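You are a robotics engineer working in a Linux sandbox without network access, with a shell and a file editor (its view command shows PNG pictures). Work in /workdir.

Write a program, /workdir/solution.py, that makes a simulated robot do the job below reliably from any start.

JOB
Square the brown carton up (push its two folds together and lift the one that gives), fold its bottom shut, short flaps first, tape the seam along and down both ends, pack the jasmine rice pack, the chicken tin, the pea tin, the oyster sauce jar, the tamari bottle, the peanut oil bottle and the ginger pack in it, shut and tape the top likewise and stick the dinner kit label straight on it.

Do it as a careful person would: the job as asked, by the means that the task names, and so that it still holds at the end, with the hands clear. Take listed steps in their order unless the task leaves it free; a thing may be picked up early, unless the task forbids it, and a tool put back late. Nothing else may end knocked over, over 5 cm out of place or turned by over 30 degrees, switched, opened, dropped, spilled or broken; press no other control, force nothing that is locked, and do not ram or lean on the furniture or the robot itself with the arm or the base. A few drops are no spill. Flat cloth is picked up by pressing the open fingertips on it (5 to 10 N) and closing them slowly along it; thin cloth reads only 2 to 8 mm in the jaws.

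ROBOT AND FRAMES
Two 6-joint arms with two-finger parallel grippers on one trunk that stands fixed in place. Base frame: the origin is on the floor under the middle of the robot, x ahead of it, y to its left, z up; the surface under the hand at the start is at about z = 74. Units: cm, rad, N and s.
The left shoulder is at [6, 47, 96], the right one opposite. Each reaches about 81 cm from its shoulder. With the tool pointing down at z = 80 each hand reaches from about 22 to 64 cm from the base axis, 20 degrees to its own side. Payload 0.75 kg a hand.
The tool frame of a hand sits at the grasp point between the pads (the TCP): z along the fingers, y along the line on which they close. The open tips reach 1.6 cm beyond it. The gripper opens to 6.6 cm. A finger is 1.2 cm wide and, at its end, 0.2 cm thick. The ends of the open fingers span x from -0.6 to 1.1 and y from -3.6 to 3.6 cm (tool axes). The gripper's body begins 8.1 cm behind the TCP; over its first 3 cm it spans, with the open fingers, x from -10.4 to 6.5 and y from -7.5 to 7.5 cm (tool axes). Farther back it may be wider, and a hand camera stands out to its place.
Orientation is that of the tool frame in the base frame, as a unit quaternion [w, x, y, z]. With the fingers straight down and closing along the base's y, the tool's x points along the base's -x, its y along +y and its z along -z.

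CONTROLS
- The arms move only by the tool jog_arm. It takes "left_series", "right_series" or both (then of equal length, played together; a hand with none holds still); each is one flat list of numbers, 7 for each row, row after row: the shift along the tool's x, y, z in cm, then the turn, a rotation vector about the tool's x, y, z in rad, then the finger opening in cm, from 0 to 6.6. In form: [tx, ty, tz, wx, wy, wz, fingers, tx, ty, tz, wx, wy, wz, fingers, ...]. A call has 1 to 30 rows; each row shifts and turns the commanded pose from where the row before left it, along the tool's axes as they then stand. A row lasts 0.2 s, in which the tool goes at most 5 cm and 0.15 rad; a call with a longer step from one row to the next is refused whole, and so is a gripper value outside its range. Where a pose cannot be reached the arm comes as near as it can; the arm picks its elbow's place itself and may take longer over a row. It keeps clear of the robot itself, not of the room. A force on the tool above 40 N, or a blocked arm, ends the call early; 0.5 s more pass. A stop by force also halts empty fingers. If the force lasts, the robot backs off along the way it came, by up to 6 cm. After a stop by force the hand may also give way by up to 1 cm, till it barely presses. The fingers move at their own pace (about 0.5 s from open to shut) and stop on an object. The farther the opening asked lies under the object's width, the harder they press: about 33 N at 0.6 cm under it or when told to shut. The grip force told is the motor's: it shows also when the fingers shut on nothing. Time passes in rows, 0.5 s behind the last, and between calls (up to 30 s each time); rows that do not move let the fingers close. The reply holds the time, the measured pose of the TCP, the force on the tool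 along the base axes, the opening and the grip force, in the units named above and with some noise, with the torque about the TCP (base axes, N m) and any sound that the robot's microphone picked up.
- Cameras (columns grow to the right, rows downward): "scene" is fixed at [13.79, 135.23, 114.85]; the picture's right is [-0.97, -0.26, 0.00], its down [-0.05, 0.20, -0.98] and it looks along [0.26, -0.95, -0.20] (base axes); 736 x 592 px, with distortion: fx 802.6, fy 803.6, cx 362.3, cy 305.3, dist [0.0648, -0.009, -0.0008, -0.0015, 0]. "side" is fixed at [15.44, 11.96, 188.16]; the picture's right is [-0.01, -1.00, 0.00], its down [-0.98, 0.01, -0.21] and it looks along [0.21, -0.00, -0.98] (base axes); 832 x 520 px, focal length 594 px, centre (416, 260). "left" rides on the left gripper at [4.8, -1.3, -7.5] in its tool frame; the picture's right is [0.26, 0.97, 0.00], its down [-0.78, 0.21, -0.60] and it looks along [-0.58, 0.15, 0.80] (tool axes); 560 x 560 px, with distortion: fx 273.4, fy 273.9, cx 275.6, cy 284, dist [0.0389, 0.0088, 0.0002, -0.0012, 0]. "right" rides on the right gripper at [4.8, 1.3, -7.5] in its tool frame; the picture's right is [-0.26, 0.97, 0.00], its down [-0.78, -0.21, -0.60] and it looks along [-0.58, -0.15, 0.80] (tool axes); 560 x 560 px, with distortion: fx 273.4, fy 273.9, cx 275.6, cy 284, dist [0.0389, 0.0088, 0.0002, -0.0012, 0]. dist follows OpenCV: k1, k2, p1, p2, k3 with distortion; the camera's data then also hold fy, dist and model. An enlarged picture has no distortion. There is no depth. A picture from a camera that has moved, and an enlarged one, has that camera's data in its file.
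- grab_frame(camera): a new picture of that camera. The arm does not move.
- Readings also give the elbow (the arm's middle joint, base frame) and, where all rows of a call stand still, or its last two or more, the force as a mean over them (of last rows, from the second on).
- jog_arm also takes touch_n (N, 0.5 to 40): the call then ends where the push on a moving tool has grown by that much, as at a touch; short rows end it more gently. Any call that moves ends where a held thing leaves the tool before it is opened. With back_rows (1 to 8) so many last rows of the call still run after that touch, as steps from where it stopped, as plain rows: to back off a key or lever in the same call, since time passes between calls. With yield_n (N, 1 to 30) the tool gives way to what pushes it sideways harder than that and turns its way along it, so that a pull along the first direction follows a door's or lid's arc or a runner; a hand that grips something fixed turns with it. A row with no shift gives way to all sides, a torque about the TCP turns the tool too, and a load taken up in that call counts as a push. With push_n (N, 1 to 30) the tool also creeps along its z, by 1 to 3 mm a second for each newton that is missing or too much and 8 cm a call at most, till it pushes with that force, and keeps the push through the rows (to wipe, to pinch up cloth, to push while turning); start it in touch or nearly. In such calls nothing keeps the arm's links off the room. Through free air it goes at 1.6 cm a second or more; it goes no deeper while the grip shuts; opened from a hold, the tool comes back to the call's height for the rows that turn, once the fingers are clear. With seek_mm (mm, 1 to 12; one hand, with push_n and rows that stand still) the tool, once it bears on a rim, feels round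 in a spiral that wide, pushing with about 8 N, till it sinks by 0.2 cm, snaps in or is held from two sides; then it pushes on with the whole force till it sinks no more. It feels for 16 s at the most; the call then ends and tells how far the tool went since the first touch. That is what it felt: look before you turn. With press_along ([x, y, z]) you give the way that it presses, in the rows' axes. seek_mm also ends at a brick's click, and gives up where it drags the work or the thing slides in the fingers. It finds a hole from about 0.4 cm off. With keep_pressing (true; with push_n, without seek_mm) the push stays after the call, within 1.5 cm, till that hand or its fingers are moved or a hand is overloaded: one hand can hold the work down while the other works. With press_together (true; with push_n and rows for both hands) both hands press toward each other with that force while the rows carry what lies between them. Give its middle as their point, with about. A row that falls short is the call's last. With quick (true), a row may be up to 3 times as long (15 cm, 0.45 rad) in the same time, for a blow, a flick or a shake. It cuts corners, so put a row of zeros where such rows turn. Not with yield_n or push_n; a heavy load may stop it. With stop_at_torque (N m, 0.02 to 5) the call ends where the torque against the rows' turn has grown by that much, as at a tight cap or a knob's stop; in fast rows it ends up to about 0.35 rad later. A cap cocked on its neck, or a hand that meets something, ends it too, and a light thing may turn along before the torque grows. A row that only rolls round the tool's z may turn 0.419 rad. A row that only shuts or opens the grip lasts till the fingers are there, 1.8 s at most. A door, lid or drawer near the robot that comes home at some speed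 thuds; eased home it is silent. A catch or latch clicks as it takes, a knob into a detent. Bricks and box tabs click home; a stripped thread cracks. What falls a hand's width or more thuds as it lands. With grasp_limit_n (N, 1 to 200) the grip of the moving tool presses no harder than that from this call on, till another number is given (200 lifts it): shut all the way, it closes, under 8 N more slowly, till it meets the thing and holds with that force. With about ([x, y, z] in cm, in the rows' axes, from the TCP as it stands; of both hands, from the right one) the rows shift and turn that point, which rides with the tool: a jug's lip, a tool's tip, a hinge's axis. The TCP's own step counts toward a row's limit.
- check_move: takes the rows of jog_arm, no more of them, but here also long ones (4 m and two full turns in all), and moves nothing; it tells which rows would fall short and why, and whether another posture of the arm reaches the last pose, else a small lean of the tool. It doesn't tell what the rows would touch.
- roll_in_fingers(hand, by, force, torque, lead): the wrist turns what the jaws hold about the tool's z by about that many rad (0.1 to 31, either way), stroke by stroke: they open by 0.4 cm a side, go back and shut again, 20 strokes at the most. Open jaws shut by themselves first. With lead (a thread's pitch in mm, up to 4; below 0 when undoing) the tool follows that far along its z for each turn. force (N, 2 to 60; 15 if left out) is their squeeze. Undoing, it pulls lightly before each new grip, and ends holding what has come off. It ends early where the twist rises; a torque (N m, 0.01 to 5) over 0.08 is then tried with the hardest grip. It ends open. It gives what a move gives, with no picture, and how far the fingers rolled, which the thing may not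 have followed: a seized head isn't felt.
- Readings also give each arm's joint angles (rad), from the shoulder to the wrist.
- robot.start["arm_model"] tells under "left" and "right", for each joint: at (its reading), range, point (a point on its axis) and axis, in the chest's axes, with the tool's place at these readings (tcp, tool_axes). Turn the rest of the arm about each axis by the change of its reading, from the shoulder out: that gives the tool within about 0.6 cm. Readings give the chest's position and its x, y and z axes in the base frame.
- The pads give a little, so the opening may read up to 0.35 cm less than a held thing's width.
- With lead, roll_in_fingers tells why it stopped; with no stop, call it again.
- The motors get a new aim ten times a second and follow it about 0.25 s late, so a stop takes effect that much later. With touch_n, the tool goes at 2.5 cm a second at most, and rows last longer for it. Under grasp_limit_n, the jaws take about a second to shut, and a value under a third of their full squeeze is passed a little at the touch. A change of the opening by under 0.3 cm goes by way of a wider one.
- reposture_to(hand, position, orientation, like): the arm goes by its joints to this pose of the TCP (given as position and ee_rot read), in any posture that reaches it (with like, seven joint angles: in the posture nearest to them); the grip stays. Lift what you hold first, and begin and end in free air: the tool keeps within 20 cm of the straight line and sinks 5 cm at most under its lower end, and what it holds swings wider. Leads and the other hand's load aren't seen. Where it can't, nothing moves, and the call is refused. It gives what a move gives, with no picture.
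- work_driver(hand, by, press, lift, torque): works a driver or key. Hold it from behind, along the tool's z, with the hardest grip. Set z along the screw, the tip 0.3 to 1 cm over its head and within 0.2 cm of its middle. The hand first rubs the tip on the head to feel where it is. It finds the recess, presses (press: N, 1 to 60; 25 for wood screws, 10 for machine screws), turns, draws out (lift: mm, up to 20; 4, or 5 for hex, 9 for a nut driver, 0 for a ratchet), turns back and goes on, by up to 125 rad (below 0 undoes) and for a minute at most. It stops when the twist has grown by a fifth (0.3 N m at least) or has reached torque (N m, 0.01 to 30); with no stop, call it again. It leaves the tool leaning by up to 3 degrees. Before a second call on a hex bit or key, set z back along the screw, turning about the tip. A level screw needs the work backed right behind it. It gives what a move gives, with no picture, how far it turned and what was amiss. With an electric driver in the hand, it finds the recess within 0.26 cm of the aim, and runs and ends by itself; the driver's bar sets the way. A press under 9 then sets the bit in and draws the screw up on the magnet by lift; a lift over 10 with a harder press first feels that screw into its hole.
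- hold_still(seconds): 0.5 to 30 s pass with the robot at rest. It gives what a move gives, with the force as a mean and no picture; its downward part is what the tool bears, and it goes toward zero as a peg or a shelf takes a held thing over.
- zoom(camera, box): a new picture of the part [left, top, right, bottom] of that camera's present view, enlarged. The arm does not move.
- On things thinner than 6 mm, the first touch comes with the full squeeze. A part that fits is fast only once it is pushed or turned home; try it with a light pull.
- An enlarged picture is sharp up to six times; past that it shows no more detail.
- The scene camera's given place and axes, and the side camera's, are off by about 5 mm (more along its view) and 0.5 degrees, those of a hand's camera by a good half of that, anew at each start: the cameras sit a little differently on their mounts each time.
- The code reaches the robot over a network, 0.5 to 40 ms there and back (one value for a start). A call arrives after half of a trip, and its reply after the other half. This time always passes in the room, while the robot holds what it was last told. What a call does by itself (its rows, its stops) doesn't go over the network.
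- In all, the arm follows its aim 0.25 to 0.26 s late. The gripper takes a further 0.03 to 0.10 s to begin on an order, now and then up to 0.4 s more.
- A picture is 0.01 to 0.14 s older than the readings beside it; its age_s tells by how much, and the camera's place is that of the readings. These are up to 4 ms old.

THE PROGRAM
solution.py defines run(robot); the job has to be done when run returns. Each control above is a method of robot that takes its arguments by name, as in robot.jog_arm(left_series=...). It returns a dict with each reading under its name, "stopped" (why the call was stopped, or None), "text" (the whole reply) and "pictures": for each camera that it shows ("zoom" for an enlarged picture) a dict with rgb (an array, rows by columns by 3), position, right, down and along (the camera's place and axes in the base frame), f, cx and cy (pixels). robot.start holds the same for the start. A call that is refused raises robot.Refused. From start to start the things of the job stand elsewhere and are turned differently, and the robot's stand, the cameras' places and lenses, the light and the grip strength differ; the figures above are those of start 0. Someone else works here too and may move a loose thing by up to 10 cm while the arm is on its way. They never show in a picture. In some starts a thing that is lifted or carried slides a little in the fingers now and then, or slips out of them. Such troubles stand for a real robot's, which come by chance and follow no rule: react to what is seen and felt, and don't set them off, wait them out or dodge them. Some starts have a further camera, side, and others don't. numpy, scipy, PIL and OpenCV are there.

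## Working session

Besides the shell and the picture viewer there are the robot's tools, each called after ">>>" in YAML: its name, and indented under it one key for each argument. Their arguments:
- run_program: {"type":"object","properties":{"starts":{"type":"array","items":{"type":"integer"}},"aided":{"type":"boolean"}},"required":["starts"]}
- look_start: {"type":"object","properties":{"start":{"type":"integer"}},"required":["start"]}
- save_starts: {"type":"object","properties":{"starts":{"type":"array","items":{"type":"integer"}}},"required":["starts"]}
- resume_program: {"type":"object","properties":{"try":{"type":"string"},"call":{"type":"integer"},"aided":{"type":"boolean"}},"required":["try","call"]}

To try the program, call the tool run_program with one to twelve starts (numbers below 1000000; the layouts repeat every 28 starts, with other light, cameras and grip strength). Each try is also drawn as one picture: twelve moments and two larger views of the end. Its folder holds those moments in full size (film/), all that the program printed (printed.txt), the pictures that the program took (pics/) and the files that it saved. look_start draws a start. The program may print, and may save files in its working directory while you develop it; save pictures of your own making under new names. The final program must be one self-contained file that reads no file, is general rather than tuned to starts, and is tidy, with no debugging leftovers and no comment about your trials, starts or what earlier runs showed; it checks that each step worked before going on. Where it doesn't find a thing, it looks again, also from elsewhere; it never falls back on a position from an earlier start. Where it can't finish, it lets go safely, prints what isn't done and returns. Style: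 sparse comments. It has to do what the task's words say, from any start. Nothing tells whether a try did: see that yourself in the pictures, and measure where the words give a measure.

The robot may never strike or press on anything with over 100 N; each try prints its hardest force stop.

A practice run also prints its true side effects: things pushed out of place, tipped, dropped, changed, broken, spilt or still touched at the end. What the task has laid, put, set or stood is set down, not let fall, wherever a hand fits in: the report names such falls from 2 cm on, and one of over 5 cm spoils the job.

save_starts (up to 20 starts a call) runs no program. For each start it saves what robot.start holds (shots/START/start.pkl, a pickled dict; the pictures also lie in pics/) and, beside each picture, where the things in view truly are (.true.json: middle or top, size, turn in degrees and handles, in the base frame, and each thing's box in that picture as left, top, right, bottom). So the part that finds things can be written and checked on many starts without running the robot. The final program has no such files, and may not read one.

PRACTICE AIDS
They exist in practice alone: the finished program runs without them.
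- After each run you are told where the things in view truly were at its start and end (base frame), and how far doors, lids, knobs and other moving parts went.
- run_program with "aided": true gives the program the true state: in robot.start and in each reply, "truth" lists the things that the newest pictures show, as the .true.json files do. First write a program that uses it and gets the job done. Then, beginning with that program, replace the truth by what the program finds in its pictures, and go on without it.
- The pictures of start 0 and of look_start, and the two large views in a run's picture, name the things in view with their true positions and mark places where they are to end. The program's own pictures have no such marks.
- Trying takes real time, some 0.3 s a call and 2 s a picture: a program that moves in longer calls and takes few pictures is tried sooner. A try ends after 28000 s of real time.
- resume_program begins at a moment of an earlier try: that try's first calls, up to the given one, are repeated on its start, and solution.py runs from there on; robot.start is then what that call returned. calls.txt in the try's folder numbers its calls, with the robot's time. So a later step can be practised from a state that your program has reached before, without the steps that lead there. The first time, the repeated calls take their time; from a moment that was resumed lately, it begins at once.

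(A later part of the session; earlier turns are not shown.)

```bash
cd /workdir; cat src/g_carton.py
```

```text
# ---- The carton ----

INVERTED, UPRIGHT = TABLE + 13.6, TABLE + 5.8
SPREAD = -69


def on_flap(carton, k, angle, point, along, camera):
    """The tool pose with the tips at a point of a flap; the directions are the carton's."""
    R = carton.frame[:3, :3]
    return tip(apply(carton.flap(k, angle), point), R @ along, R @ camera)


def on_bed(start, end, share, s, height=0):
    """A fingertip on the flat carton, a share of its way from one spot to another."""
    point = apply(blend(start, end, share), (np.clip(40 - (start + end)[0, 3] / 2, -4, 2), 14.5 * s - 7.5, 1 - 0.2 * s + height))
    outward = (point - SHOULDER[SIDES[s < 0]]) * (1, 1, 0)
    return tip(point, lean(np.clip(2 * norm(outward) - 102, 10, 40), outward), -outward)


def on_fold(bed, s, angle, press=0.0, lift=0.0):
    """An edge of the closed tips pressing into the left or right fold of a lying carton that is open by an angle."""
    late = np.interp(angle, (50, 90), (0, 1))
    bed = bed @ shift(0, -4 * late, 0)
    if s > 0:
        return bed @ tip((0, 11 - press, 0.22 + 0.3 * late + lift), lean(34 + 10 * late, -Y), -X) @ shift(0, 0.2, 0)
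    point = (0, press - 11 - 16 * cos(angle), 0.43 + 16 * sin(angle) + lift)
    return bed @ tip(point, lean(23 + late * np.interp(bed[1, 3], (6, 17), (-15, 7)), Y), Y) @ shift(-0.55, 0, 0)


def pinch(carton, k):
    return carton.flap(k, carton.upper[k]) @ tip((0, -2, 6.05), lean(45, Y), Y if k == FAR else -Y)


def sheared(cell, corner):
    """The inverted carton on the spot where its corners are bent."""
    far = spot(48, np.clip(0.4 * cell.bed[1, 3] - 5, -7, 0.5) + (90 - corner) / 9, INVERTED + 0.5, 0)
    return Carton(far @ inv(Carton(np.eye(4), corner).wall(FAR)), corner)


def clamp(frame, s, camera, slope, gap):
    """Open tips against a long wall, toward the upper flaps' side by a slope."""
    return frame @ tip((0, s * (8.35 + gap + 0.55 * abs(sin(slope))), -3), vec(0, -s * cos(slope), -sin(slope)), camera * Z)


def choose_sites(cell):
    tools = cell.gun.parts() + cell.feeder.parts()

    def first_free(frames, parts):
        return max(frames, key=lambda frame: min(2, clearance(parts(frame), tools)))

    cell.bed = first_free([spot(46, y, TABLE, 0) for y in range(-8, 19)], lambda bed: Carton.lying(*bed[:2, 3], 0).parts()
                          + hand_parts(on_fold(bed, -1, 0, -2), 0))
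    tools += hand_parts(cell.gun.frame @ GUN_GRASP, 4.5)
    x = np.clip(cell.front + 9, 39, 40)
    cell.bottom_site = first_free([spot(x + 0.5, y - 0.5, INVERTED, -25) for y in range(-6, 0)], lambda frame: Carton(frame).parts())
    cell.top_site = spot(x, -1, UPRIGHT, -25)


def workroom(cell):
    """What the carton and the left hand will sweep until the bottom is shut."""
    beds = [blend(cell.carton.bed, cell.bed, t) for t in np.linspace(0, 1, 5)]
    frames = [blend(sheared(cell, 90).frame, cell.bottom_site, t) for t in (0.5, 1)]
    parts = [Part(bed, (-15, -28.5, 0), (15, 12.5, 9)) for bed in beds] + [Part(T, (-13, -10, -14), (13, 10, 0)) for T in frames]
    parts += [part for corner in range(40, 141, 20) for part in sheared(cell, corner).parts()]
    hands = [on_bed(cell.carton.bed, cell.bed, share, 1) for share in np.linspace(0, 1, 5)]
    hands += [on_fold(cell.bed, 1, angle, press) for angle, press in ((0, -1.7), (90, -1.2))]
    return parts + [part for T in hands for part in hand_parts(T, 0)]


def packing_room(cell):
    hands = [clamp(cell.top_site @ turn(Y, 180), 1, camera, -42, gap) for camera in (-1, 1) for gap in (-1, 4)]
    parts = [Part(cell.top_site, (-x, -y, -6), (x, y, 6)) for x, y in ((20, 9), (12, 17))]
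    return parts + [part for T in hands for part in hand_parts(T, 0)]


def make_room(cell, needed):
    """Clears what is needed now, and as far as it can leaves the groceries ready for packing."""
    def stow(thing):
        return clearance(thing.parts(), needed) < -0.5 and set_aside(cell, cell.left, thing, needed, None)

    needed, later = ([Part(part.frame, -part.half - 1, part.half + 1, None, part.curved) for part in parts]
                     for parts in (needed, packing_room(cell)))
    carton, waiting = Carton(cell.top_site, 90, [SPREAD] * 4, 90), cell.groceries
    for _ in range(12):
        left = [thing for thing in waiting if not make_handy(cell, thing, carton, needed + later)]
        if len(left) == len(waiting) and not any(stow(thing) or hand_over(cell, thing) for thing in left):
            break
        waiting = left
    require(all(clearance(thing.parts(), needed) > -1.5 for thing in waiting), 'there is no room for the carton')


def slide_to_bed(cell):
    for count in range(4):
        cell.measure(cell.right, 0.5)
        ends = cell.carton.bed, cell.bed
        if np.dot(apart(*ends), (1, 20)) < 2 + 0.4 * count:
            return
        for arm in cell.arms:
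            arm.grip = 0
            arm.reach(on_bed(*ends, 0, arm.sign, 3), on_bed(*ends, 1, arm.sign))
        cell.both(lambda s: [on_bed(*ends, 0, s)], 4, lambda s: -3 * Z)
        cell.both(lambda s: [on_bed(*ends, share, s) for share in np.linspace(0, 1, 6)], 7, lambda s: -4 * Z)
        cell.both(lambda s: [on_bed(*ends, 1, s, 5)], 10)
        cell.carton.become(Carton.lying(*cell.bed[:2, 3], 0))
        cell.left.park()
    raise Trouble('the flat carton does not slide')


def open_up(cell):
    """Pushes the two folds together and lifts the one that gives."""
    def squeeze(force, *angles):
        diagonal = unit((0, 22 + 16 * cos(angles[-1]), -16 * sin(angles[-1])))
        cell.both(lambda s: [on_fold(beds[s], s, max(a, ajar)) for a in angles], 4, lambda s: force * (diagonal if s < 0 else -Y))

    ajar = cell.carton.corner - 3 if cell.carton.corner > 7 else 0
    bed = cell.carton.bed @ shift(0, 1.2, 0)
    for arm in cell.arms:
        arm.grip = 0
        arm.reach(on_fold(cell.carton.bed, arm.sign, ajar, -1.2, 4), on_fold(bed, arm.sign, ajar), on_fold(bed, arm.sign, 90))
    cell.both(lambda s: [on_fold(cell.carton.bed, s, ajar, -1.2)], 4, lambda s: -1.5 * Z)
    beds = {arm.sign: pose(arm.lag * (1, arm.sign > 0, 1)) @ bed for arm in cell.arms}
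    cell.right.move(*[on_fold(beds[-1], -1, max(1.2, ajar), press) for press in (-2.2, 0)], speed=3)
    for force, *angles in ((8, 1.2), (20, 8), (20, 16), (8, 25, 35), (6, 50))[3 * (ajar > 8):]:
        squeeze(force, *angles)
    if (cell.left.lag - cell.right.lag) @ bed[:3, 1] < 2.3:
        squeeze(4, 65, 80, 90)
        cell.right.move(*[on_fold(bed, -1, 90, press, lift) for press, lift in ((-3, 0), (-11, 2), (-19, 6))])
        cell.carton.become(Carton.lying(*apply(bed, -4 * Y)[:2], bearing(bed[:3, 0]), 30))
    else:
        squeeze(8, 35, 20, 2)
        cell.right.move(on_fold(bed, -1, 2, -2), on_fold(bed, -1, 2, -2, 8), speed=6)
    cell.left.move(on_fold(beds[1], 1, 50, -0.5, 0.3), speed=4)
    cell.left.slide(0, 0, 12)
    cell.left.park()
    cell.measure(cell.right, 8)
    require(cell.carton.corner > 23, 'the carton did not open')


def stand_up(cell):
    """Takes the carton by a short bottom flap and stands it on its top flaps."""
    carton, arm = cell.carton, cell.right
    T, end = pinch(carton, FAR), sheared(cell, 46)
    way = [shift(0, 0, 5) @ T @ shift(-2, 0, -6.3), T @ shift(-2, 0, -6.3), T]
    arm.grip = 4.5
    arm.reach(*way, shift(0, 0, 14) @ T)
    arm.move(*way, speed=8)
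    arm.clasp(BOARD, 'flap')
    arm.carry(carton)
    arm.slide(0, 0, 14)
    arm.reach(shift(0, 0, 5) @ pinch(end, FAR), pinch(end, FAR), pinch(Carton(cell.bottom_site), FAR))
    arm.move(pinch(end, FAR), speed=6)
    arm.carry()
    carton.become(end)
    cell.measure(cell.left, 8)


def square(cell):
    """Bends the corners past square, so that they stay square, and carries the carton to where it is closed."""
    def bring(*cartons, speed=12):
        cell.both(lambda s: [pinch(carton, 1 + s) for carton in cartons], speed)

    def take():
        arm.move(pinch(cell.carton, NEAR) @ shift(0, 0, -7), pinch(cell.carton, NEAR), speed=8)
        arm.clasp(BOARD, 'flap')

    arm, site, corner = cell.left, cell.bottom_site, 90
    arm.grip = 4.5
    arm.reach(pinch(cell.carton, NEAR) @ shift(0, 0, -7), *[pinch(sheared(cell, a), NEAR) for a in (46, 90, 150)], pinch(Carton(site), NEAR))
    take()
    bring(*[sheared(cell, a) for a in np.linspace(cell.carton.corner, 152, 14)])
    cell.wait(2)
    bring(*[sheared(cell, a) for a in np.linspace(152, 90, 9)])
    bring(*[Carton(blend(sheared(cell, 90).frame, shift(0, 0, 0.5) @ site, t)) for t in np.linspace(0, 1, 6)], speed=8)
    for _ in range(4):
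        cell.carton.become(Carton(site))
        bring(Carton(site, corner), speed=4)
        arm.fingers(4.5)
        arm.back(7)
        cell.measure(arm, 5)
        if abs(cell.carton.corner - 90) < 3.6:
            return
        corner += 90 - cell.carton.corner
        arm.grip = 4.5
        arm.reach(pinch(cell.carton, NEAR) @ shift(0, 0, -7), pinch(cell.carton, NEAR))
        take()
    raise Trouble('the carton does not stay square')


def fold_short_flap(cell, arm):
    """Bends a short flap far into the carton, so that it stays level."""
    def pushing(*steps):
        return [crease @ tip((-inward, 3, z), lean(tilt, Y), -Y) for inward, z, tilt in steps]

    crease = cell.carton.flap(1 + arm.sign, 0)
    way = pushing((-2, 10, 40), (-2, 6.5, 35), (1, 6.5, 35), (4, 4, 30), (4.5, 0, 25), (3.5, -3.3, 20), (2.2, -3.8, 20))
    arm.grip = 0
    arm.reach(*way)
    arm.move(*way, speed=7)
    cell.wait(10)
    arm.move(*pushing((4, -2, 20), (5, 4, 30), (5, 10, 40)), speed=10)
    cell.carton.upper[1 + arm.sign] = 88


def straddle_seam(cell):
    way = [cell.carton.top @ tip((-6, y, z), lean(40, X), -X) for y, z in ((2.5, 9.5), (2, 6), (1, 3), (0, 0.3))]
    cell.left.grip = OPEN
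    cell.left.reach(*way)
    cell.left.move(*way, speed=8)
    cell.left.move(way[-1], push=-7 * Z)


def hold_seam(cell):
    """The left hand leaves its long flap and comes down on both; then the right hand is free."""
    arm = cell.left
    arm.move(shift(0, 0, 3) @ arm.goal, shift(1, 5, 10) @ arm.goal)
    cell.carton.upper[:] = 90, 50, 90, 90
    straddle_seam(cell)
    cell.carton.upper[:] = 90
    cell.right.move(shift(0, 0, 3) @ cell.right.goal, shift(-2, -10, 8) @ cell.right.goal)


def shut_bottom(cell):
    def folding(s, angle, off=0.5, x=0):
        return on_flap(carton, 2 - s, angle, (off, -s * x, 6 - angle / 90), lean(46 - angle / 15, -s * Y), -s * Y)

    carton, left, right = cell.carton, cell.left, cell.right
    fold_short_flap(cell, left)
    T = on_flap(carton, LEFT, carton.upper[LEFT], (0, 5, 6.4), lean(20, X), X)
    left.grip = 4.5
    left.reach(T @ shift(0, 0, -4), T)
    left.move(T, speed=8)
    left.clasp(BOARD, 'flap')
    right.fingers(4)
    right.back(6)
    fold_short_flap(cell, right)
    left.fingers(4)
    left.back(4)
    left.park()
    cell.measure(right, 2, 10)
    require(min(carton.upper[::2]) > 60, 'a short flap stands up again')
    for arm in cell.arms:
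        arm.grip = OPEN
        arm.reach(shift(0, 0, 1) @ folding(arm.sign, 0, 4), folding(arm.sign, 0), folding(arm.sign, 91))
    cell.both(lambda s: [folding(s, 0, 2.5)])
    cell.both(lambda s: [folding(s, angle) for angle in range(0, 92, 13)], 6)
    right.move(folding(-1, 91, x=5), speed=6)
    hold_seam(cell)


def turn_over(cell):
    def way(s, camera, direction):
        begin = [shift(0, 0, z) @ clamp(start, s, camera, slope, gap) for z, slope, gap in ((6, 42, 4), (0, 42, 2), (0, 42, -1), (9, 35, -1))]
        end = [shift(0, 0, z) @ clamp(cell.top_site @ turn(Y, 180), s, camera, -slope, gap)
               for z, slope, gap in ((11, 35, -1), (0, 42, -1), (0, 42, 2.5), (8, 42, 5))]
        return begin + [clamp(spot(41, -1, 97, -5) @ turn(Y, direction * a), s, camera, 0, -1) for a in range(0, 181, 20)] + end

    def best(arm, direction):
        return max(((arm.entry(w)[0], w) for w in (way(arm.sign, camera, direction) for camera in (1, -1))), key=lambda r: r[0])

    start = cell.carton.frame
    plan = max(({arm: best(arm, direction) for arm in cell.arms} for direction in (1, -1)), key=lambda p: min(r[0] for r in p.values()))
    for arm in cell.arms:
        arm.grip = OPEN
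        arm.reach(*plan[arm][1])
    for first, last, speed in ((1, 2, 18), (2, 3, 4), (3, 4, 8), (4, 15, 18), (15, 16, 6), (16, 17, 5), (17, 18, 18)):
        cell.move({arm: plan[arm][1][first:last] for arm in cell.arms}, speed)
    cell.carton.become(Carton(cell.top_site, 180 - cell.carton.corner, lower=90))
    cell.right.park()
    cell.measure(cell.left)


def spread_flaps(cell):
    """Bends the top flaps outward, out of the hand's way."""
    def long(s, angle, off):
        return on_flap(carton, 2 - s, angle, (off, 0, 6), lean(20 + angle / 20, 0.6 * X - s * Y), -X)

    def short(s, angle, off):
        return on_flap(carton, 1 + s, angle, (off, 0, 6), lean(20, 0.3 * X - s * Y), -X)

    carton = cell.carton
    for arm in cell.arms:
        arm.grip = 0
        arm.reach(shift(0, 0, 5) @ long(arm.sign, 0, -2), long(arm.sign, -120, 0), short(arm.sign, -120, 0))
    for inside in (long, short):
        cell.both(lambda s: [inside(s, 0, -2)] + [inside(s, -a, -0.6) for a in range(0, 121, 15)], 8)
        cell.wait(8)
        cell.both(lambda s: [inside(s, -a, -1.5) for a in (90, 60, 30, 0)], 10)
    carton.upper[:] = SPREAD


def shut_top(cell):
    def short(s, angle, off, r, side=0):
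        toward = -s * Y + s * X * np.interp(angle, (0, 50, 75), (0.45, 0.3, 0))
        return on_flap(carton, 1 + s, angle, (off, side, r), lean(np.interp(angle, (-50, 25), (42, 32)), toward), toward)

    def wedge(x, z):
        return carton.top @ tip((x, 4, z), lean(35, -Y), -Y)

    def fold_long(arm):
        way = [on_flap(carton, 2 - arm.sign, angle, (off, 3, r), lean(tilt, -arm.sign * Y), -arm.sign * Y) for angle, off, r, tilt in (
            (-70, 2, 10, 55), (-70, 1.8, 7.5, 55), (-50, 1.3, 6.7, 55), (-25, 0.8, 6, 50), (0, 0.5, 6, 45), (25, 0.5, 6, 40),
            (50, 0.5, 6, 40), (75, 0.3, 5.5, 40), (90, -0.4, 5, 40))]
        arm.grip = 0
        arm.reach(shift(0, 0, 6) @ way[0], *way)
        arm.move(*way, speed=8)
        carton.upper[2 - arm.sign] = 90

    carton, left, right = cell.carton, cell.left, cell.right
    cell.measure(left, 1, 8)
    lift = ((-70, 1.8, 9.5), (-70, 1.6, 7.8), (-50, 1.5, 7.3), (-25, 1.1, 6.7), (0, 0.7, 6.3), (25, 0.6, 6), (50, 0.5, 6), (75, 0.3, 6), (92, 0.2, 6))
    for arm in cell.arms:
        arm.grip = 0
        arm.reach(shift(0, 0, 2) @ short(arm.sign, *lift[0]), *[short(arm.sign, *step) for step in lift])
    cell.both(lambda s: [short(s, *step) for step in lift], 8)
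    # The open left hand then keeps both short flaps down, a finger on each.
    left.move(wedge(-8, 8))
    left.fingers(OPEN)
    cell.move({left: [wedge(*xz) for xz in ((-7.5, 6.5), (-4, 5.5), (-1.5, 2.5), (-0.8, 1.2), (0, 0.3), (0, -1.6))],
               right: [short(-1, 100, 0.2, 5.5, -4)]}, 6)
    right.move(short(-1, 90, 6, 6, -6), short(-1, 90, 9, 6, -16))
    carton.upper[::2] = 95
    fold_long(right)
    left.move(wedge(0, 7))
    fold_long(left)
    hold_seam(cell)
```

```bash
cd /workdir; cat src/h_tape.py; cat src/i_run.py
```

```text
# ---- Tape and label ----

GUN_GRASP = pose((-4.5, -1.7, 3), aim(-Z, X))
ROLLER = shift(14.1, -5, 2.9)


def approach(cell, arm, thing, way):
    """Brings a hand to the head of a way that depends on a thing's frame, and sees that the thing is still there."""
    for _ in range(4):
        arm.grip = OPEN
        arm.reach(*way(thing.frame))
        if cell.sight(thing, arm) < 2:
            arm.reach(*way(thing.frame))
            return way(thing.frame)
    raise Trouble(f'the {thing.name} does not stay in its place')


def gun_way(frame):
    """The way down to the gun's handle, and up by way of the gun's edge, where its weight cannot twist it."""
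    edge = frame @ shift(14.1, -6.25, 0.3)
    yaw = min(0, bearing(edge[:3, 3] - SHOULDER['right']) - bearing(frame[:3, 0]) - 25)
    way = [frame @ shift(x, -z / 6, z) @ GUN_GRASP @ turn(X, 11 + z / 2) for x, z in ((4, 20), (0, 5), (0, 0))]
    way += [edge @ shift(0, 0, 30 * max(0, t - 0.75)) @ turn(Z, yaw * t * t) @ turn(X, 90 * t) @ shift(0, 1.25, 0)
            @ turn(Z, -40 * t * t) @ shift(-14.1, 5, -0.3) @ GUN_GRASP for t in np.linspace(0.125, 1, 8)]
    return way + [shift(0, 0, 17) @ way[-1]]


def gauge_gun(cell):
    """Measures where the roller is over the seam, as the left hand sees it."""
    def scene(v):
        return cell.carton.parts() + tape_shape(arm.at @ nudge(v[:6]) @ arm.hold)

    arm, picture = cell.right, cell.picture(cell.left)
    picture.hiding, place = [], picture.place
    fits = [fit([picture], scene, slid * np.eye(12)[0], (0.7, 0.7, 0.7, 3, 5, 4, 0.5, 0.5, 0.5, 2, 2, 2), (24, 12, 6, 3, 1.5),
                lambda _, v: place @ nudge(v[6:])) for slid in (-3, -1.5, 0, 1.5, 3)]
    values, support, _ = max(fits, key=lambda result: result[1])
    require(support > 0.4, 'the roller of the tape gun is not to be seen')
    arm.hold = nudge(values[:6]) @ arm.hold
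    arm.point = (arm.hold @ ROLLER)[:3, 3]


def take_gun(cell):
    arm, gun = cell.right, cell.gun
    way = approach(cell, arm, gun, gun_way)
    cell.gun_rest = gun.frame if cell.gun_rest is None or apart(cell.gun_rest, gun.frame)[0] > 4 else cell.gun_rest
    arm.grip = 4.5
    arm.move(*way[1:3], speed=12)
    arm.correct()
    arm.clasp(2.2, gun.name)
    gun.frame = arm.goal @ inv(GUN_GRASP)
    arm.carry(gun, 1.5)
    arm.move(*way[3:-1], speed=8)
    arm.weight = 3
    arm.move(way[-1])


def return_gun(cell):
    arm = cell.right
    way = gun_way(cell.gun_rest)[::-1]
    arm.move(*way[:2])
    arm.weight = 1.5
    arm.move(*way[2:-3], speed=8)
    arm.carry()
    cell.gun.frame = cell.gun_rest
    arm.grip = 4.5
    arm.move(way[-3], speed=1)
    arm.move(*way[-2:])


def tape(cell):
    """Rolls the tape up the far wall, along the seam and down the near wall, while the left hand steadies the carton."""
    def roller(x, z, angle, y=0):
        return top @ pose((x, y, z), np.column_stack([-Z, X, -Y])) @ turn(Z, angle) @ inv(right.hold @ ROLLER)

    def swing(*steps, speed=8):
        right.move(*[roller(*step) for step in steps], speed=speed)

    def roll(push, *steps):
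        """Presses the roller on and rolls it; returns how often the tape was heard to come off the roll."""
        cell.heard = ''
        for step in steps:
            right.move(roller(*step), speed=4, push=top[:3, :3] @ push)
        return cell.heard.count('rip')

    left, right = cell.arms
    cell.measure(right, 3, 1)
    top = cell.carton.top
    take_gun(cell)
    for speed in (15, 6):
        swing((9, 4, 0), speed=speed)
        gauge_gun(cell)
    far = next((a for a in range(-24, 0, 4) if stretch('right', roller(14, 3, a, 1.3)) < 59.3), 0)
    swing((14, 3, far))
    for y in (0, 1.3, -1.3):
        swing((14, 0, far, y), (14, -4.5, far, y), (12.8, -4.5, far, y))
        if roll(-5 * X, (12.3, -4.5, far - 2, y), (12.3, -2.5, far - 2, y), (12.3, -0.6, far - 2, y)):
            break
    swing((12.4, -0.4, far), speed=3)
    swing((12.3, 2.6, far), (10, 3.2, 0), speed=5)
    gauge_gun(cell)
    swing((9.7, 2.4, 0), speed=3)
    right.correct()
    require(roll(-6 * Z, (9.7, 1.5, 0), (5, 1.5, 0), (-1, 1.5, 0)) > 1, 'the tape does not stick')
    left.move(shift(0, 0, 3) @ left.goal, shift(-1, 14, 6) @ left.goal)
    steady = top @ tip((4, 5.5, 0.4), lean(45, 0.5 * X - Y), Y - 0.5 * X)
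    roll(-6 * Z, (-5, 1.5, 5))
    left.reach(shift(2, 5, 3) @ steady, steady)
    left.move(shift(0, 0, 3) @ steady, steady, speed=7)
    left.move(steady, push=-8 * Z)
    roll(-6 * Z, (-10, 1.5, 5))
    roll(1.5 * X - 2 * Z, (-12, 1.1, 10))
    swing((-13.5, 0.8, 10), speed=4)
    for y in (0, 1.3, -1.3):
        swing((-14.2, -0.5, 57, y), (-13, -1, 57, y), speed=5)
        if roll(6 * X, (-12.4, -1.2, 59, y), (-12.4, -3, 59, y), (-12.4, -5, 58, y)):
            break
    swing((-14, -5, 52), (-16, -5, 30), (-17, -5, 15), (-18, 4, 15), speed=6)
    right.slide(2, -18, 6)
    return_gun(cell)
    left.move(shift(0, 0, 3) @ left.goal, shift(0, 10, 6) @ left.goal)
    left.park()
    cell.measure(right, 2, 1)
    tape_gaps(cell)


def tape_gaps(cell):
    """The share of the seam and of each end that shows no tape."""
    top, gaps = cell.carton.top, []
    strips = [[(x, 0, 0.3) for x in range(-10, 11)]] + [[(11.5 * s, 0, -z) for z in np.arange(0.8, 5, 0.5)] for s in (1, -1)]
    for strip, arm, facing in zip(strips, (cell.right, cell.right, cell.left), (Z, top[:3, 0], -top[:3, 0])):
        lines = [apply(top, np.array(strip) + y * Y) for y in (-1.2, 1.2, -4.5, 4.5)]
        picture = cell.look(arm, np.vstack(lines), (24, 32), facing=facing)
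        depth = [picture.hsv(picture.pick(picture.rgb, picture.project(line)))[:, 1] for line in lines]
        gaps.append(np.mean(depth[:2], 0) - np.mean(depth[2:], 0))
    return gaps


def peel_label(cell):
    def way(frame):
        ways = [[frame @ tip((x - 5.7, 0, z + 7.5), lean(tilt, X), camera) for x, z in steps]
                for tilt in (50, 44, 56, 38) for camera in (Y, -Y)]
        return max(ways, key=lambda way: min(0.1, arm.entry(way)[0]))

    arm = cell.right
    steps = ((-4, 9), (-3, 3), (-2.2, -0.3), (2.3, -0.7), (2.1, 1), (0, 5), (-6, 14), (-7, 19))
    poses = approach(cell, arm, cell.feeder, way)
    arm.grip = 3.6
    arm.move(*poses[1:3])
    arm.correct()
    arm.move(poses[3], speed=4)
    arm.move(poses[4], speed=3)
    arm.fingers(0)
    arm.move(*poses[5:], speed=5)


def label(cell):
    def laying(*steps):
        return [middle @ tip((x, 0, z), lean(55, X), camera) for x, z in steps]

    def pressing(x, z):
        return middle @ tip((x, 0, z), lean(40, 0.5 * X - Y), -X)

    left, right = cell.left, cell.right
    middle = cell.carton.top @ shift(0, -4, 0.1)
    left.park()
    peel_label(cell)
    camera = Y * np.sign(right.goal[1, 0])
    right.reach(*laying((-5, 15), (-2, 6.5), (-4, 0.6), (-11, 5)))
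    right.move(*laying((-2, 8.5)))
    right.move(*laying((-1.7, 6.5), (-3.2, 4), (-3.8, 1.5)), speed=4)
    left.grip = 0
    left.reach(shift(0, 4, 0) @ pressing(3, 7), pressing(3, -0.8))
    left.move(pressing(3, 3), pressing(3, -0.8), speed=6)
    right.move(*laying((-3.9, 0.6)), speed=3)
    right.grip = 1.2
    right.move(*laying((-3.6, 1)), speed=2)
    right.move(*laying((-8, 1), (-11, 5)), speed=3)
    right.park()
    left.move(pressing(3, 2), speed=6)
    for x in (0, -2.5, -5, 5):
        left.move(pressing(x, 2), pressing(x, -0.8), speed=6)
        left.move(pressing(x, 2), speed=6)
    left.park()
# ---- The job ----

def steps(cell):
    yield 'find everything', survey
    yield 'make room', lambda cell: make_room(cell, workroom(cell))
    yield 'lay the carton ready', slide_to_bed
    yield 'open the carton', open_up
    yield 'stand it up', stand_up
    yield 'square it', square
    yield 'fold the bottom', shut_bottom
    yield 'tape the bottom', tape
    yield 'make room for packing', lambda cell: make_room(cell, packing_room(cell))
    yield 'turn the carton over', turn_over
    yield 'spread the top flaps', spread_flaps
    for thing in cell.groceries:
        yield f'pack the {thing.name}', lambda cell, thing=thing: pack(cell, thing)
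    yield 'fold the top', shut_top
    yield 'tape the top', tape
    yield 'stick the label on', label


def let_go(cell):
    """Puts back what the hands hold and takes them clear."""
    for arm in cell.arms[::-1]:
        if arm.held is cell.gun:
            arm.slide(0, 0, 8, speed=8)
            return_gun(cell)
        elif arm.held in cell.groceries:
            arm.move(arm.within_reach(shift(0, 0, max(0, 97 - arm.goal[2, 3])) @ arm.goal), speed=10)
            place(arm, arm.source, 5)
        elif clearance(arm.parts(arm.q), cell.loose()) < 2:
            arm.carry()
            arm.fingers(arm.gap + 1)
            arm.move(arm.within_reach(shift(0, 0, 4) @ arm.goal @ shift(0, 0, -5)), speed=8)
        arm.park()


def attempt(cell, step):
    for remaining in range(3, -1, -1):
        try:
            return step(cell)
        except (Trouble, cell.robot.Refused) as trouble:
            print(trouble)
            if not remaining or step in (stand_up, square, shut_bottom, tape, turn_over, spread_flaps, shut_top, label):
                raise
            let_go(cell)


def run(robot):
    cell = Cell(robot)
    for name, step in steps(cell):
        step(cell)
```

```bash
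cd /workdir; cat src/e_cell.py; cat src/f_groceries.py
```

```text
# ---- Looking ----

# Likely sizes of the joints' offsets, of their give under weight and of the camera mount's errors.
ERROR_SPREAD = [1, 1, 1, 2, 2, 4] + [1e-3, 0.1, 0.2, 0.5, 0.5, 1e-3] + [0.3] * 6
OVERVIEW = (((40, 36, 120), (62, 34)), ((24, 38, 116), (34, 36)), ((30, 20, 118), (42, 14)), ((42, 22, 114), (64, 14)))
FOUND = 0.1


def gaze(arm, eye, target, camera):
    return pose(eye, aim(target - eye, camera) @ rot(0.25 * Y)) @ pose(-MOUNT[arm.side][:3, 3])


def step_at(profile):
    """The index at which a profile rises from low to high."""
    return np.argmin(np.cumsum(profile - np.mean(np.quantile(profile, (0.03, 0.8)))))


class Cell(Hands):
    """The robot with what it knows of the table."""

    def __init__(self, robot):
        super().__init__(robot)
        *self.groceries, self.gun, self.feeder = self.things = [Thing(name) for name in SHAPES]
        self.carton, self.unseen = None, [block((20, -70, TABLE), (90, 70, 86))]
        self.front, self.edge = 18, 66
        self.bed = self.bottom_site = self.top_site = self.gun_rest = None

    def loose(self, *without):
        return [part for thing in self.things + [self.carton] if thing and thing not in without for part in thing.parts()]

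    def obstacles(self, arm):
        return super().obstacles(arm) + OUTSKIRTS + self.unseen + self.loose(arm.held)

    def picture(self, arm):
        self.wait(0.5)
        other = self.other(arm)
        data = self.robot.grab_frame(camera=arm.side)['pictures'][arm.side]
        return Picture(data, arm, arm_parts(other.side, other.q, other.gap))

    def viewpoints(self, arm, target, distances):
        for azimuth, tilt, roll, distance in itertools.product(range(0, 360, 30), (8, 25, 40, 55), range(10, 360, 45), distances):
            T = gaze(arm, target - distance * lean(tilt, heading(azimuth)), target, heading(roll))
            for q in postures(arm.side, T)[:1]:
                if ease(q) > 0.2 and q[4] > 0.35 and abs(q[3]) < 1.4 and abs(q[5]) < 2.2 and abs(q[0]) < 1.4:
                    yield q

    def look(self, arm, points, distances=(28, 36, 44), unlike=(), screen=(), facing=Z):
        """Takes a picture from where the points are well seen past a screen, and from a new side."""
        def merit(q):
            place = chain(arm.side, q)[0] @ MOUNT[arm.side]
            eye, (x, y, z) = place[:3, 3], apply(inv(place), points).T
            seen = (np.abs(x) < 0.9 * z) & (np.abs(y + 0.4 * z) < 0.5 * z) & (cast(hiding, eye, unit(points - eye))[1] > norm(points - eye))
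            novelty = min([0.6] + [norm(unit(eye - target) - unit(p.place[:3, 3] - target)) for p in unlike])
            return seen.mean() + novelty + min(0.6, unit(eye - target) @ facing) - 0.04 * np.abs(q - arm.q).sum() - 0.004 * norm(eye - target)

        target, obstacles = points.mean(0), self.obstacles(arm)
        hiding = self.other(arm).parts(self.other(arm).q) + list(screen)
        arm.grip = arm.grip if arm.held else OPEN
        for q in sorted(self.viewpoints(arm, target, distances), key=merit, reverse=True):
            if clearance(arm.parts(q), obstacles) > 3:
                arm.travel(q)
                return self.picture(arm)
        raise Trouble(f'the {arm.side} hand gets no view of {target.round()}')

    def overview(self, arm):
        pictures = []
        for eye, (x, y) in OVERVIEW:
            eye = vec(*eye) * (1, arm.sign, 1)
            arm.travel(arm.solve(gaze(arm, eye, vec(x, y * arm.sign, TABLE), SHOULDER[arm.side] - eye)))
            pictures.append(self.picture(arm))
        arm.park()
        return pictures

    def tour(self, arm, target):
        """Pictures of a place from postures that differ as much as they can."""
        obstacles = self.obstacles(arm)
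        options = np.array([q for q in self.viewpoints(arm, target, (36, 46)) if clearance(arm.parts(q), obstacles) > 3])
        require(len(options), f'the {arm.side} hand gets no view of the carton')
        chosen, pictures = [arm.q], []
        for _ in range(7):
            chosen.append(options[np.min([norm((options - q) * (2, 1.5, 1.5, 1, 1, 0.7)) for q in chosen], 0).argmax()])
        for q in sorted(chosen[1:], key=lambda q: q[5]):
            arm.travel(q)
            pictures.append(self.picture(arm))
        arm.park()
        return pictures

    def calibrate(self):
        """Finds the flat carton, and the arms' errors from the way it looks from many postures."""
        def errors(arm, values):
            return values[:18] if arm is self.left else values[18:36]

        pictures = self.overview(self.left) + self.overview(self.right)
        bed, _ = search(pictures, lambda T: [Part(T, (-13.5, -27, 0), (13.5, 11, 1), 'brown')], range(-55, 56, 10))
        for arm in self.arms:
            pictures += self.tour(arm, apply(bed, (0, -8, 0)))
        values, support, _ = fit(pictures, lambda v: Carton.lying(*v[36:]).parts(), [0] * 36 + [*bed[:2, 3], bearing(bed[:3, 0])],
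                                 2 * ERROR_SPREAD + [3, 3, 5], (16, 8, 4, 2, 1.2), lambda p, v: p.placed(errors(p.arm, v)))
        require(support > 0.6, 'the flat carton is not clearly seen')
        self.carton = Carton.lying(*values[36:])
        for arm in self.arms:
            arm.q = arm.q - arm.offset(arm.q) + arm.offset(arm.q, errors(arm, values))
            arm.errors = errors(arm, values)
        for picture in pictures:
            picture.place = picture.placed(picture.arm.errors)
        return pictures

    def find_edges(self, pictures):
        xs, ys = np.arange(17, 45, 0.5), np.arange(70, 15, -0.5)
        rows = np.array([[(x, y, TABLE) for y in range(-44, 30, 2)] for x in xs])
        columns = np.array([[(x, y, TABLE) for x in range(33, 70)] for y in ys])
        self.front, self.edge = (line[step_at(np.quantile(colour_map(pictures, grid, ['white'], 0), 0.7, 1))]
                                 for line, grid in ((xs, rows), (ys, columns)))

    def locate(self, thing, pictures):
        def allowed(points):
            return (points[:, 0] > self.front) & (points[:, 1] < self.edge + 1)

        frame, quality = search(pictures, thing.shape, thing.yaws, allowed)
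        if quality > FOUND:
            thing.frame = frame
        return quality > FOUND

    def find(self, thing, arms, pictures=()):
        """Looks for a thing where it last was, then all over the table."""
        pictures = list(pictures)
        places = [vec(x, y, TABLE + 3) for y in (48, 25, 0, -25, -45) for x in (62, 38)][::1 if thing in self.groceries else -1]
        for place in ([] if thing.frame is None else 2 * [thing.frame[:3, 3] + 3 * Z]) + 2 * places:
            arm = min(arms, key=lambda arm: norm(SHOULDER[arm.side] - place))
            if norm(SHOULDER[arm.side] - place) < 85:
                around = place + [9 * heading(a) for a in range(0, 360, 60)]
                pictures.append(self.look(arm, around, unlike=pictures, screen=self.carton.parts()))
                if len(pictures) > 1 and self.locate(thing, pictures):
                    return
        raise Trouble(f'the {thing.name} is not to be seen')

    def sight(self, thing, arm):
        """Checks a thing's place from where the hand is; returns how far off it was."""
        before = thing.frame
        frame, support = refine([self.picture(arm)], thing.shape, before, (12, 5, 2))
        if support < 0.27:
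            self.find(thing, [arm])
            return np.inf
        thing.frame = frame
        return np.dot(apart(before, frame), (1, 0 if thing.round else 5))

    def measure(self, arm, corner=2, flaps=6):
        """Measures the carton anew, given how far its corners and upper flaps may have turned."""
        def changed(v):
            if abs(carton.frame[2, 2]) < 0.5:
                return Carton.lying(*carton.bed[:2, 3] + v[:2], carton.yaw - 90 + v[2], carton.corner + v[3])
            return Carton(shift(*v[:2], 0) @ carton.frame @ turn(Z, v[2]), carton.corner + v[3], carton.upper + v[4:], carton.lower)

        carton, pictures, guess = self.carton, [], np.zeros(8)
        for _ in range(3):
            points = np.array([part.frame[:3, 3] for part in changed(guess).parts()])
            pictures.append(self.look(arm, points.mean(0) + 1.4 * (points - points.mean(0)), (34, 42, 50), pictures))
            if len(pictures) > 1:
                shifts = [vec(x, y, a, *guess[3:]) for x in range(-12, 13, 2) for y in range(-12, 13, 2) for a in range(-30, 31, 10)]
                parts = [part.moved(inv(carton.frame)) for part in carton.parts()]
                guess = shifts[likeness(pictures, parts, [changed(v).frame for v in shifts], 300).argmax()]
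            values, support, _ = fit(pictures, lambda v: changed(v).parts(), guess, [2, 2, 6, corner] + 4 * [flaps], (14, 7, 3, 1.5))
            if support > 0.5:
                carton.become(changed(values))
                return
        raise Trouble('the carton does not look as it should')


def survey(cell):
    for arm in cell.arms:
        arm.park()
    pictures = cell.calibrate()
    cell.find_edges(pictures)
    for thing in cell.things:
        if not cell.locate(thing, pictures):
            cell.find(thing, cell.arms, pictures)
    cell.unseen = []
    choose_sites(cell)
# ---- Groceries ----

SLOTS = ((-7, -2.1, 0), (6.3, 3.1, 0), (7, -3.4, 0), (1.6, -0.6, 0), (-7.3, 3.8, 0), (-0.9, -5, 0), (-1.3, 4.6, 90))


def slot(cell, thing, carton):
    x, y, yaw = SLOTS[cell.groceries.index(thing)]
    return carton.frame @ spot(x, y, -5.1, yaw)


def holds(arm, thing, frame, obstacles, slack=2, rise=5):
    """For each tilt and width of grip, the room that it leaves round a thing and the best tool pose."""
    best = {}
    for tilt, azimuth in itertools.product(range(0, 41, 8), range(0, 360, 10 if thing.round else 90)):
        T = frame @ turn(Z, azimuth) @ tip((0.8 * sin(tilt), 0, thing.height - 1.9), lean(tilt, X), -X)
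        width = thing.head[1 - azimuth // 90 % 2]
        spare = 59.7 - max(stretch(arm.side, shift(0, 0, z) @ T) for z in (0, rise))
        for q in postures(arm.side, T)[:1] if spare > 0 else []:
            gap = clearance(hand_parts(T, min(OPEN, width + slack)), obstacles + FURNITURE) + 0.5
            room = min(2, spare, gap, 10 * ease(q), 10 * q[4] - 2, 1.5 * (OPEN - width)) - tilt / 200 - abs(q[5]) / 20
            if room > best.get((tilt, width), [-1])[0]:
                best[tilt, width] = room, T
    return best


def common(here, there):
    """The room, the width and the two tool poses of the best grip that suits two places."""
    options = [(min(here[key][0], there[key][0]), key[1], here[key][1], there[key][1]) for key in here if key in there]
    return max(options, key=lambda option: option[0], default=(-1, None, None, None))


def pick(cell, arm, thing, there):
    """Takes a grocery up in a grip that suits its destination; returns the tool pose for that."""
    for _ in range(5):
        room, width, T, end = common(holds(arm, thing, thing.frame, cell.loose(thing)), there)
        require(room > -0.3, f'the {thing.name} cannot be grasped')
        grasp, hover = inv(thing.frame) @ T, shift(0, 0, 2) @ T @ shift(0, 0, -7)
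        arm.grip = OPEN
        arm.reach(arm.within_reach(hover), shift(0, 0, 3) @ T, T)
        if cell.sight(thing, arm) < 1.5:
            arm.move(shift(0, 0, 5) @ thing.frame @ grasp, shift(0, 0, 3) @ thing.frame @ grasp, speed=12)
            if cell.sight(thing, arm) < 1:
                arm.grip = min(OPEN, width + 2)
                arm.correct()
                arm.move(shift(0, 0, 2.4) @ thing.frame @ grasp, thing.frame @ grasp, speed=5)
                arm.clasp(width, thing.name)
                arm.carry(thing, 1.2)
                end = end @ pose(arm.lag @ arm.goal[:3, :3] * (1, 0, 1))
                arm.slide(0, 0, 5, speed=10)
                return end
    raise Trouble(f'the {thing.name} does not stay in its place')


def place(arm, T, rise):
    arm.reach(shift(0, 0, rise) @ T, T)
    arm.slide(0, 0, -2, speed=8)
    arm.correct()
    arm.move(shift(0, 0, 0.15) @ T, speed=7)
    arm.carry()
    arm.fingers(arm.gap + 0.9)
    arm.slide(0, 0, rise, speed=10)


def slot_holds(cell, thing, carton):
    earlier = cell.groceries[:cell.groceries.index(thing)]
    inside = [part for other in earlier for part in other.shape(slot(cell, other, carton))]
    options = holds(cell.left, thing, slot(cell, thing, carton), carton.parts() + inside, 0.7, 13)
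    most = common(options, options)[0]
    return {key: (room + max(0, 1.1 - most), T) for key, (room, T) in options.items() if room > min(0.5, most - 0.35)}


def free_spots(cell, thing, avoid):
    """Places on the table for a grocery, from the left edge inward."""
    others, rated = cell.loose(thing, cell.carton), []
    radius = max(part.half[0] if part.curved else 0.9 * norm(part.half[:2]) for part in thing.parts())
    for x, y in itertools.product(np.arange(cell.front + 4.5, 62, 1.5), np.arange(min(cell.edge - 4, 54), -15, -1.5)):
        body = [drum(shift(x, y, TABLE), radius, 0, thing.height, None)]
        gap = clearance(body, others)
        if gap > 1.3 and clearance(body, avoid) > 0:
            rated.append((2 * min(gap, 2.5) + y / 3 - x / 12, x, y))
    return [shift(x, y, TABLE) for _, x, y in sorted(rated, reverse=True)]


def set_aside(cell, arm, thing, avoid, onward):
    """Stands a grocery on a free spot from which the left hand can take it on; False if there is none."""
    obstacles = cell.loose(thing)
    here = holds(arm, thing, thing.frame, obstacles)
    spots = free_spots(cell, thing, avoid)
    for need in (0.8, 0):
        for frame in spots if common(here, here)[0] > need else []:
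            outward = [bearing(frame[:3, 3] - SHOULDER[side]) for side in ('left', arm.side)]
            for yaw in [0] if thing.round else [outward[0], np.mean(outward), outward[1]]:
                there = holds(arm, thing, frame @ turn(Z, yaw), obstacles)
                later = there if arm is cell.left else holds(cell.left, thing, frame @ turn(Z, yaw), obstacles)
                if min(common(here, there)[0], common(later, onward or later)[0]) > need:
                    cell.other(arm).park()
                    place(arm, pick(cell, arm, thing, there), 5)
                    return True
    return False


def make_handy(cell, thing, carton, avoid):
    """Moves a grocery that is in the way or cannot be packed from where it stands; False while that is still so."""
    onward = slot_holds(cell, thing, carton)
    if clearance(thing.parts(), avoid) > 0 and common(holds(cell.left, thing, thing.frame, cell.loose(thing)), onward)[0] > 0.45:
        return True
    return set_aside(cell, cell.left, thing, avoid, onward)


def hand_over(cell, thing):
    here = holds(cell.left, thing, thing.frame, [])
    return common(here, here)[0] <= 0 and set_aside(cell, cell.right, thing, cell.carton.parts(), None)


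def pack(cell, thing):
    cell.right.park()
    cell.measure(cell.left, 1, 8)
    if not make_handy(cell, thing, cell.carton, cell.carton.parts()):
        hand_over(cell, thing)
        raise Trouble(f'the {thing.name} stands out of reach')
    place(cell.left, pick(cell, cell.left, thing, slot_holds(cell, thing, cell.carton)), 13)
```

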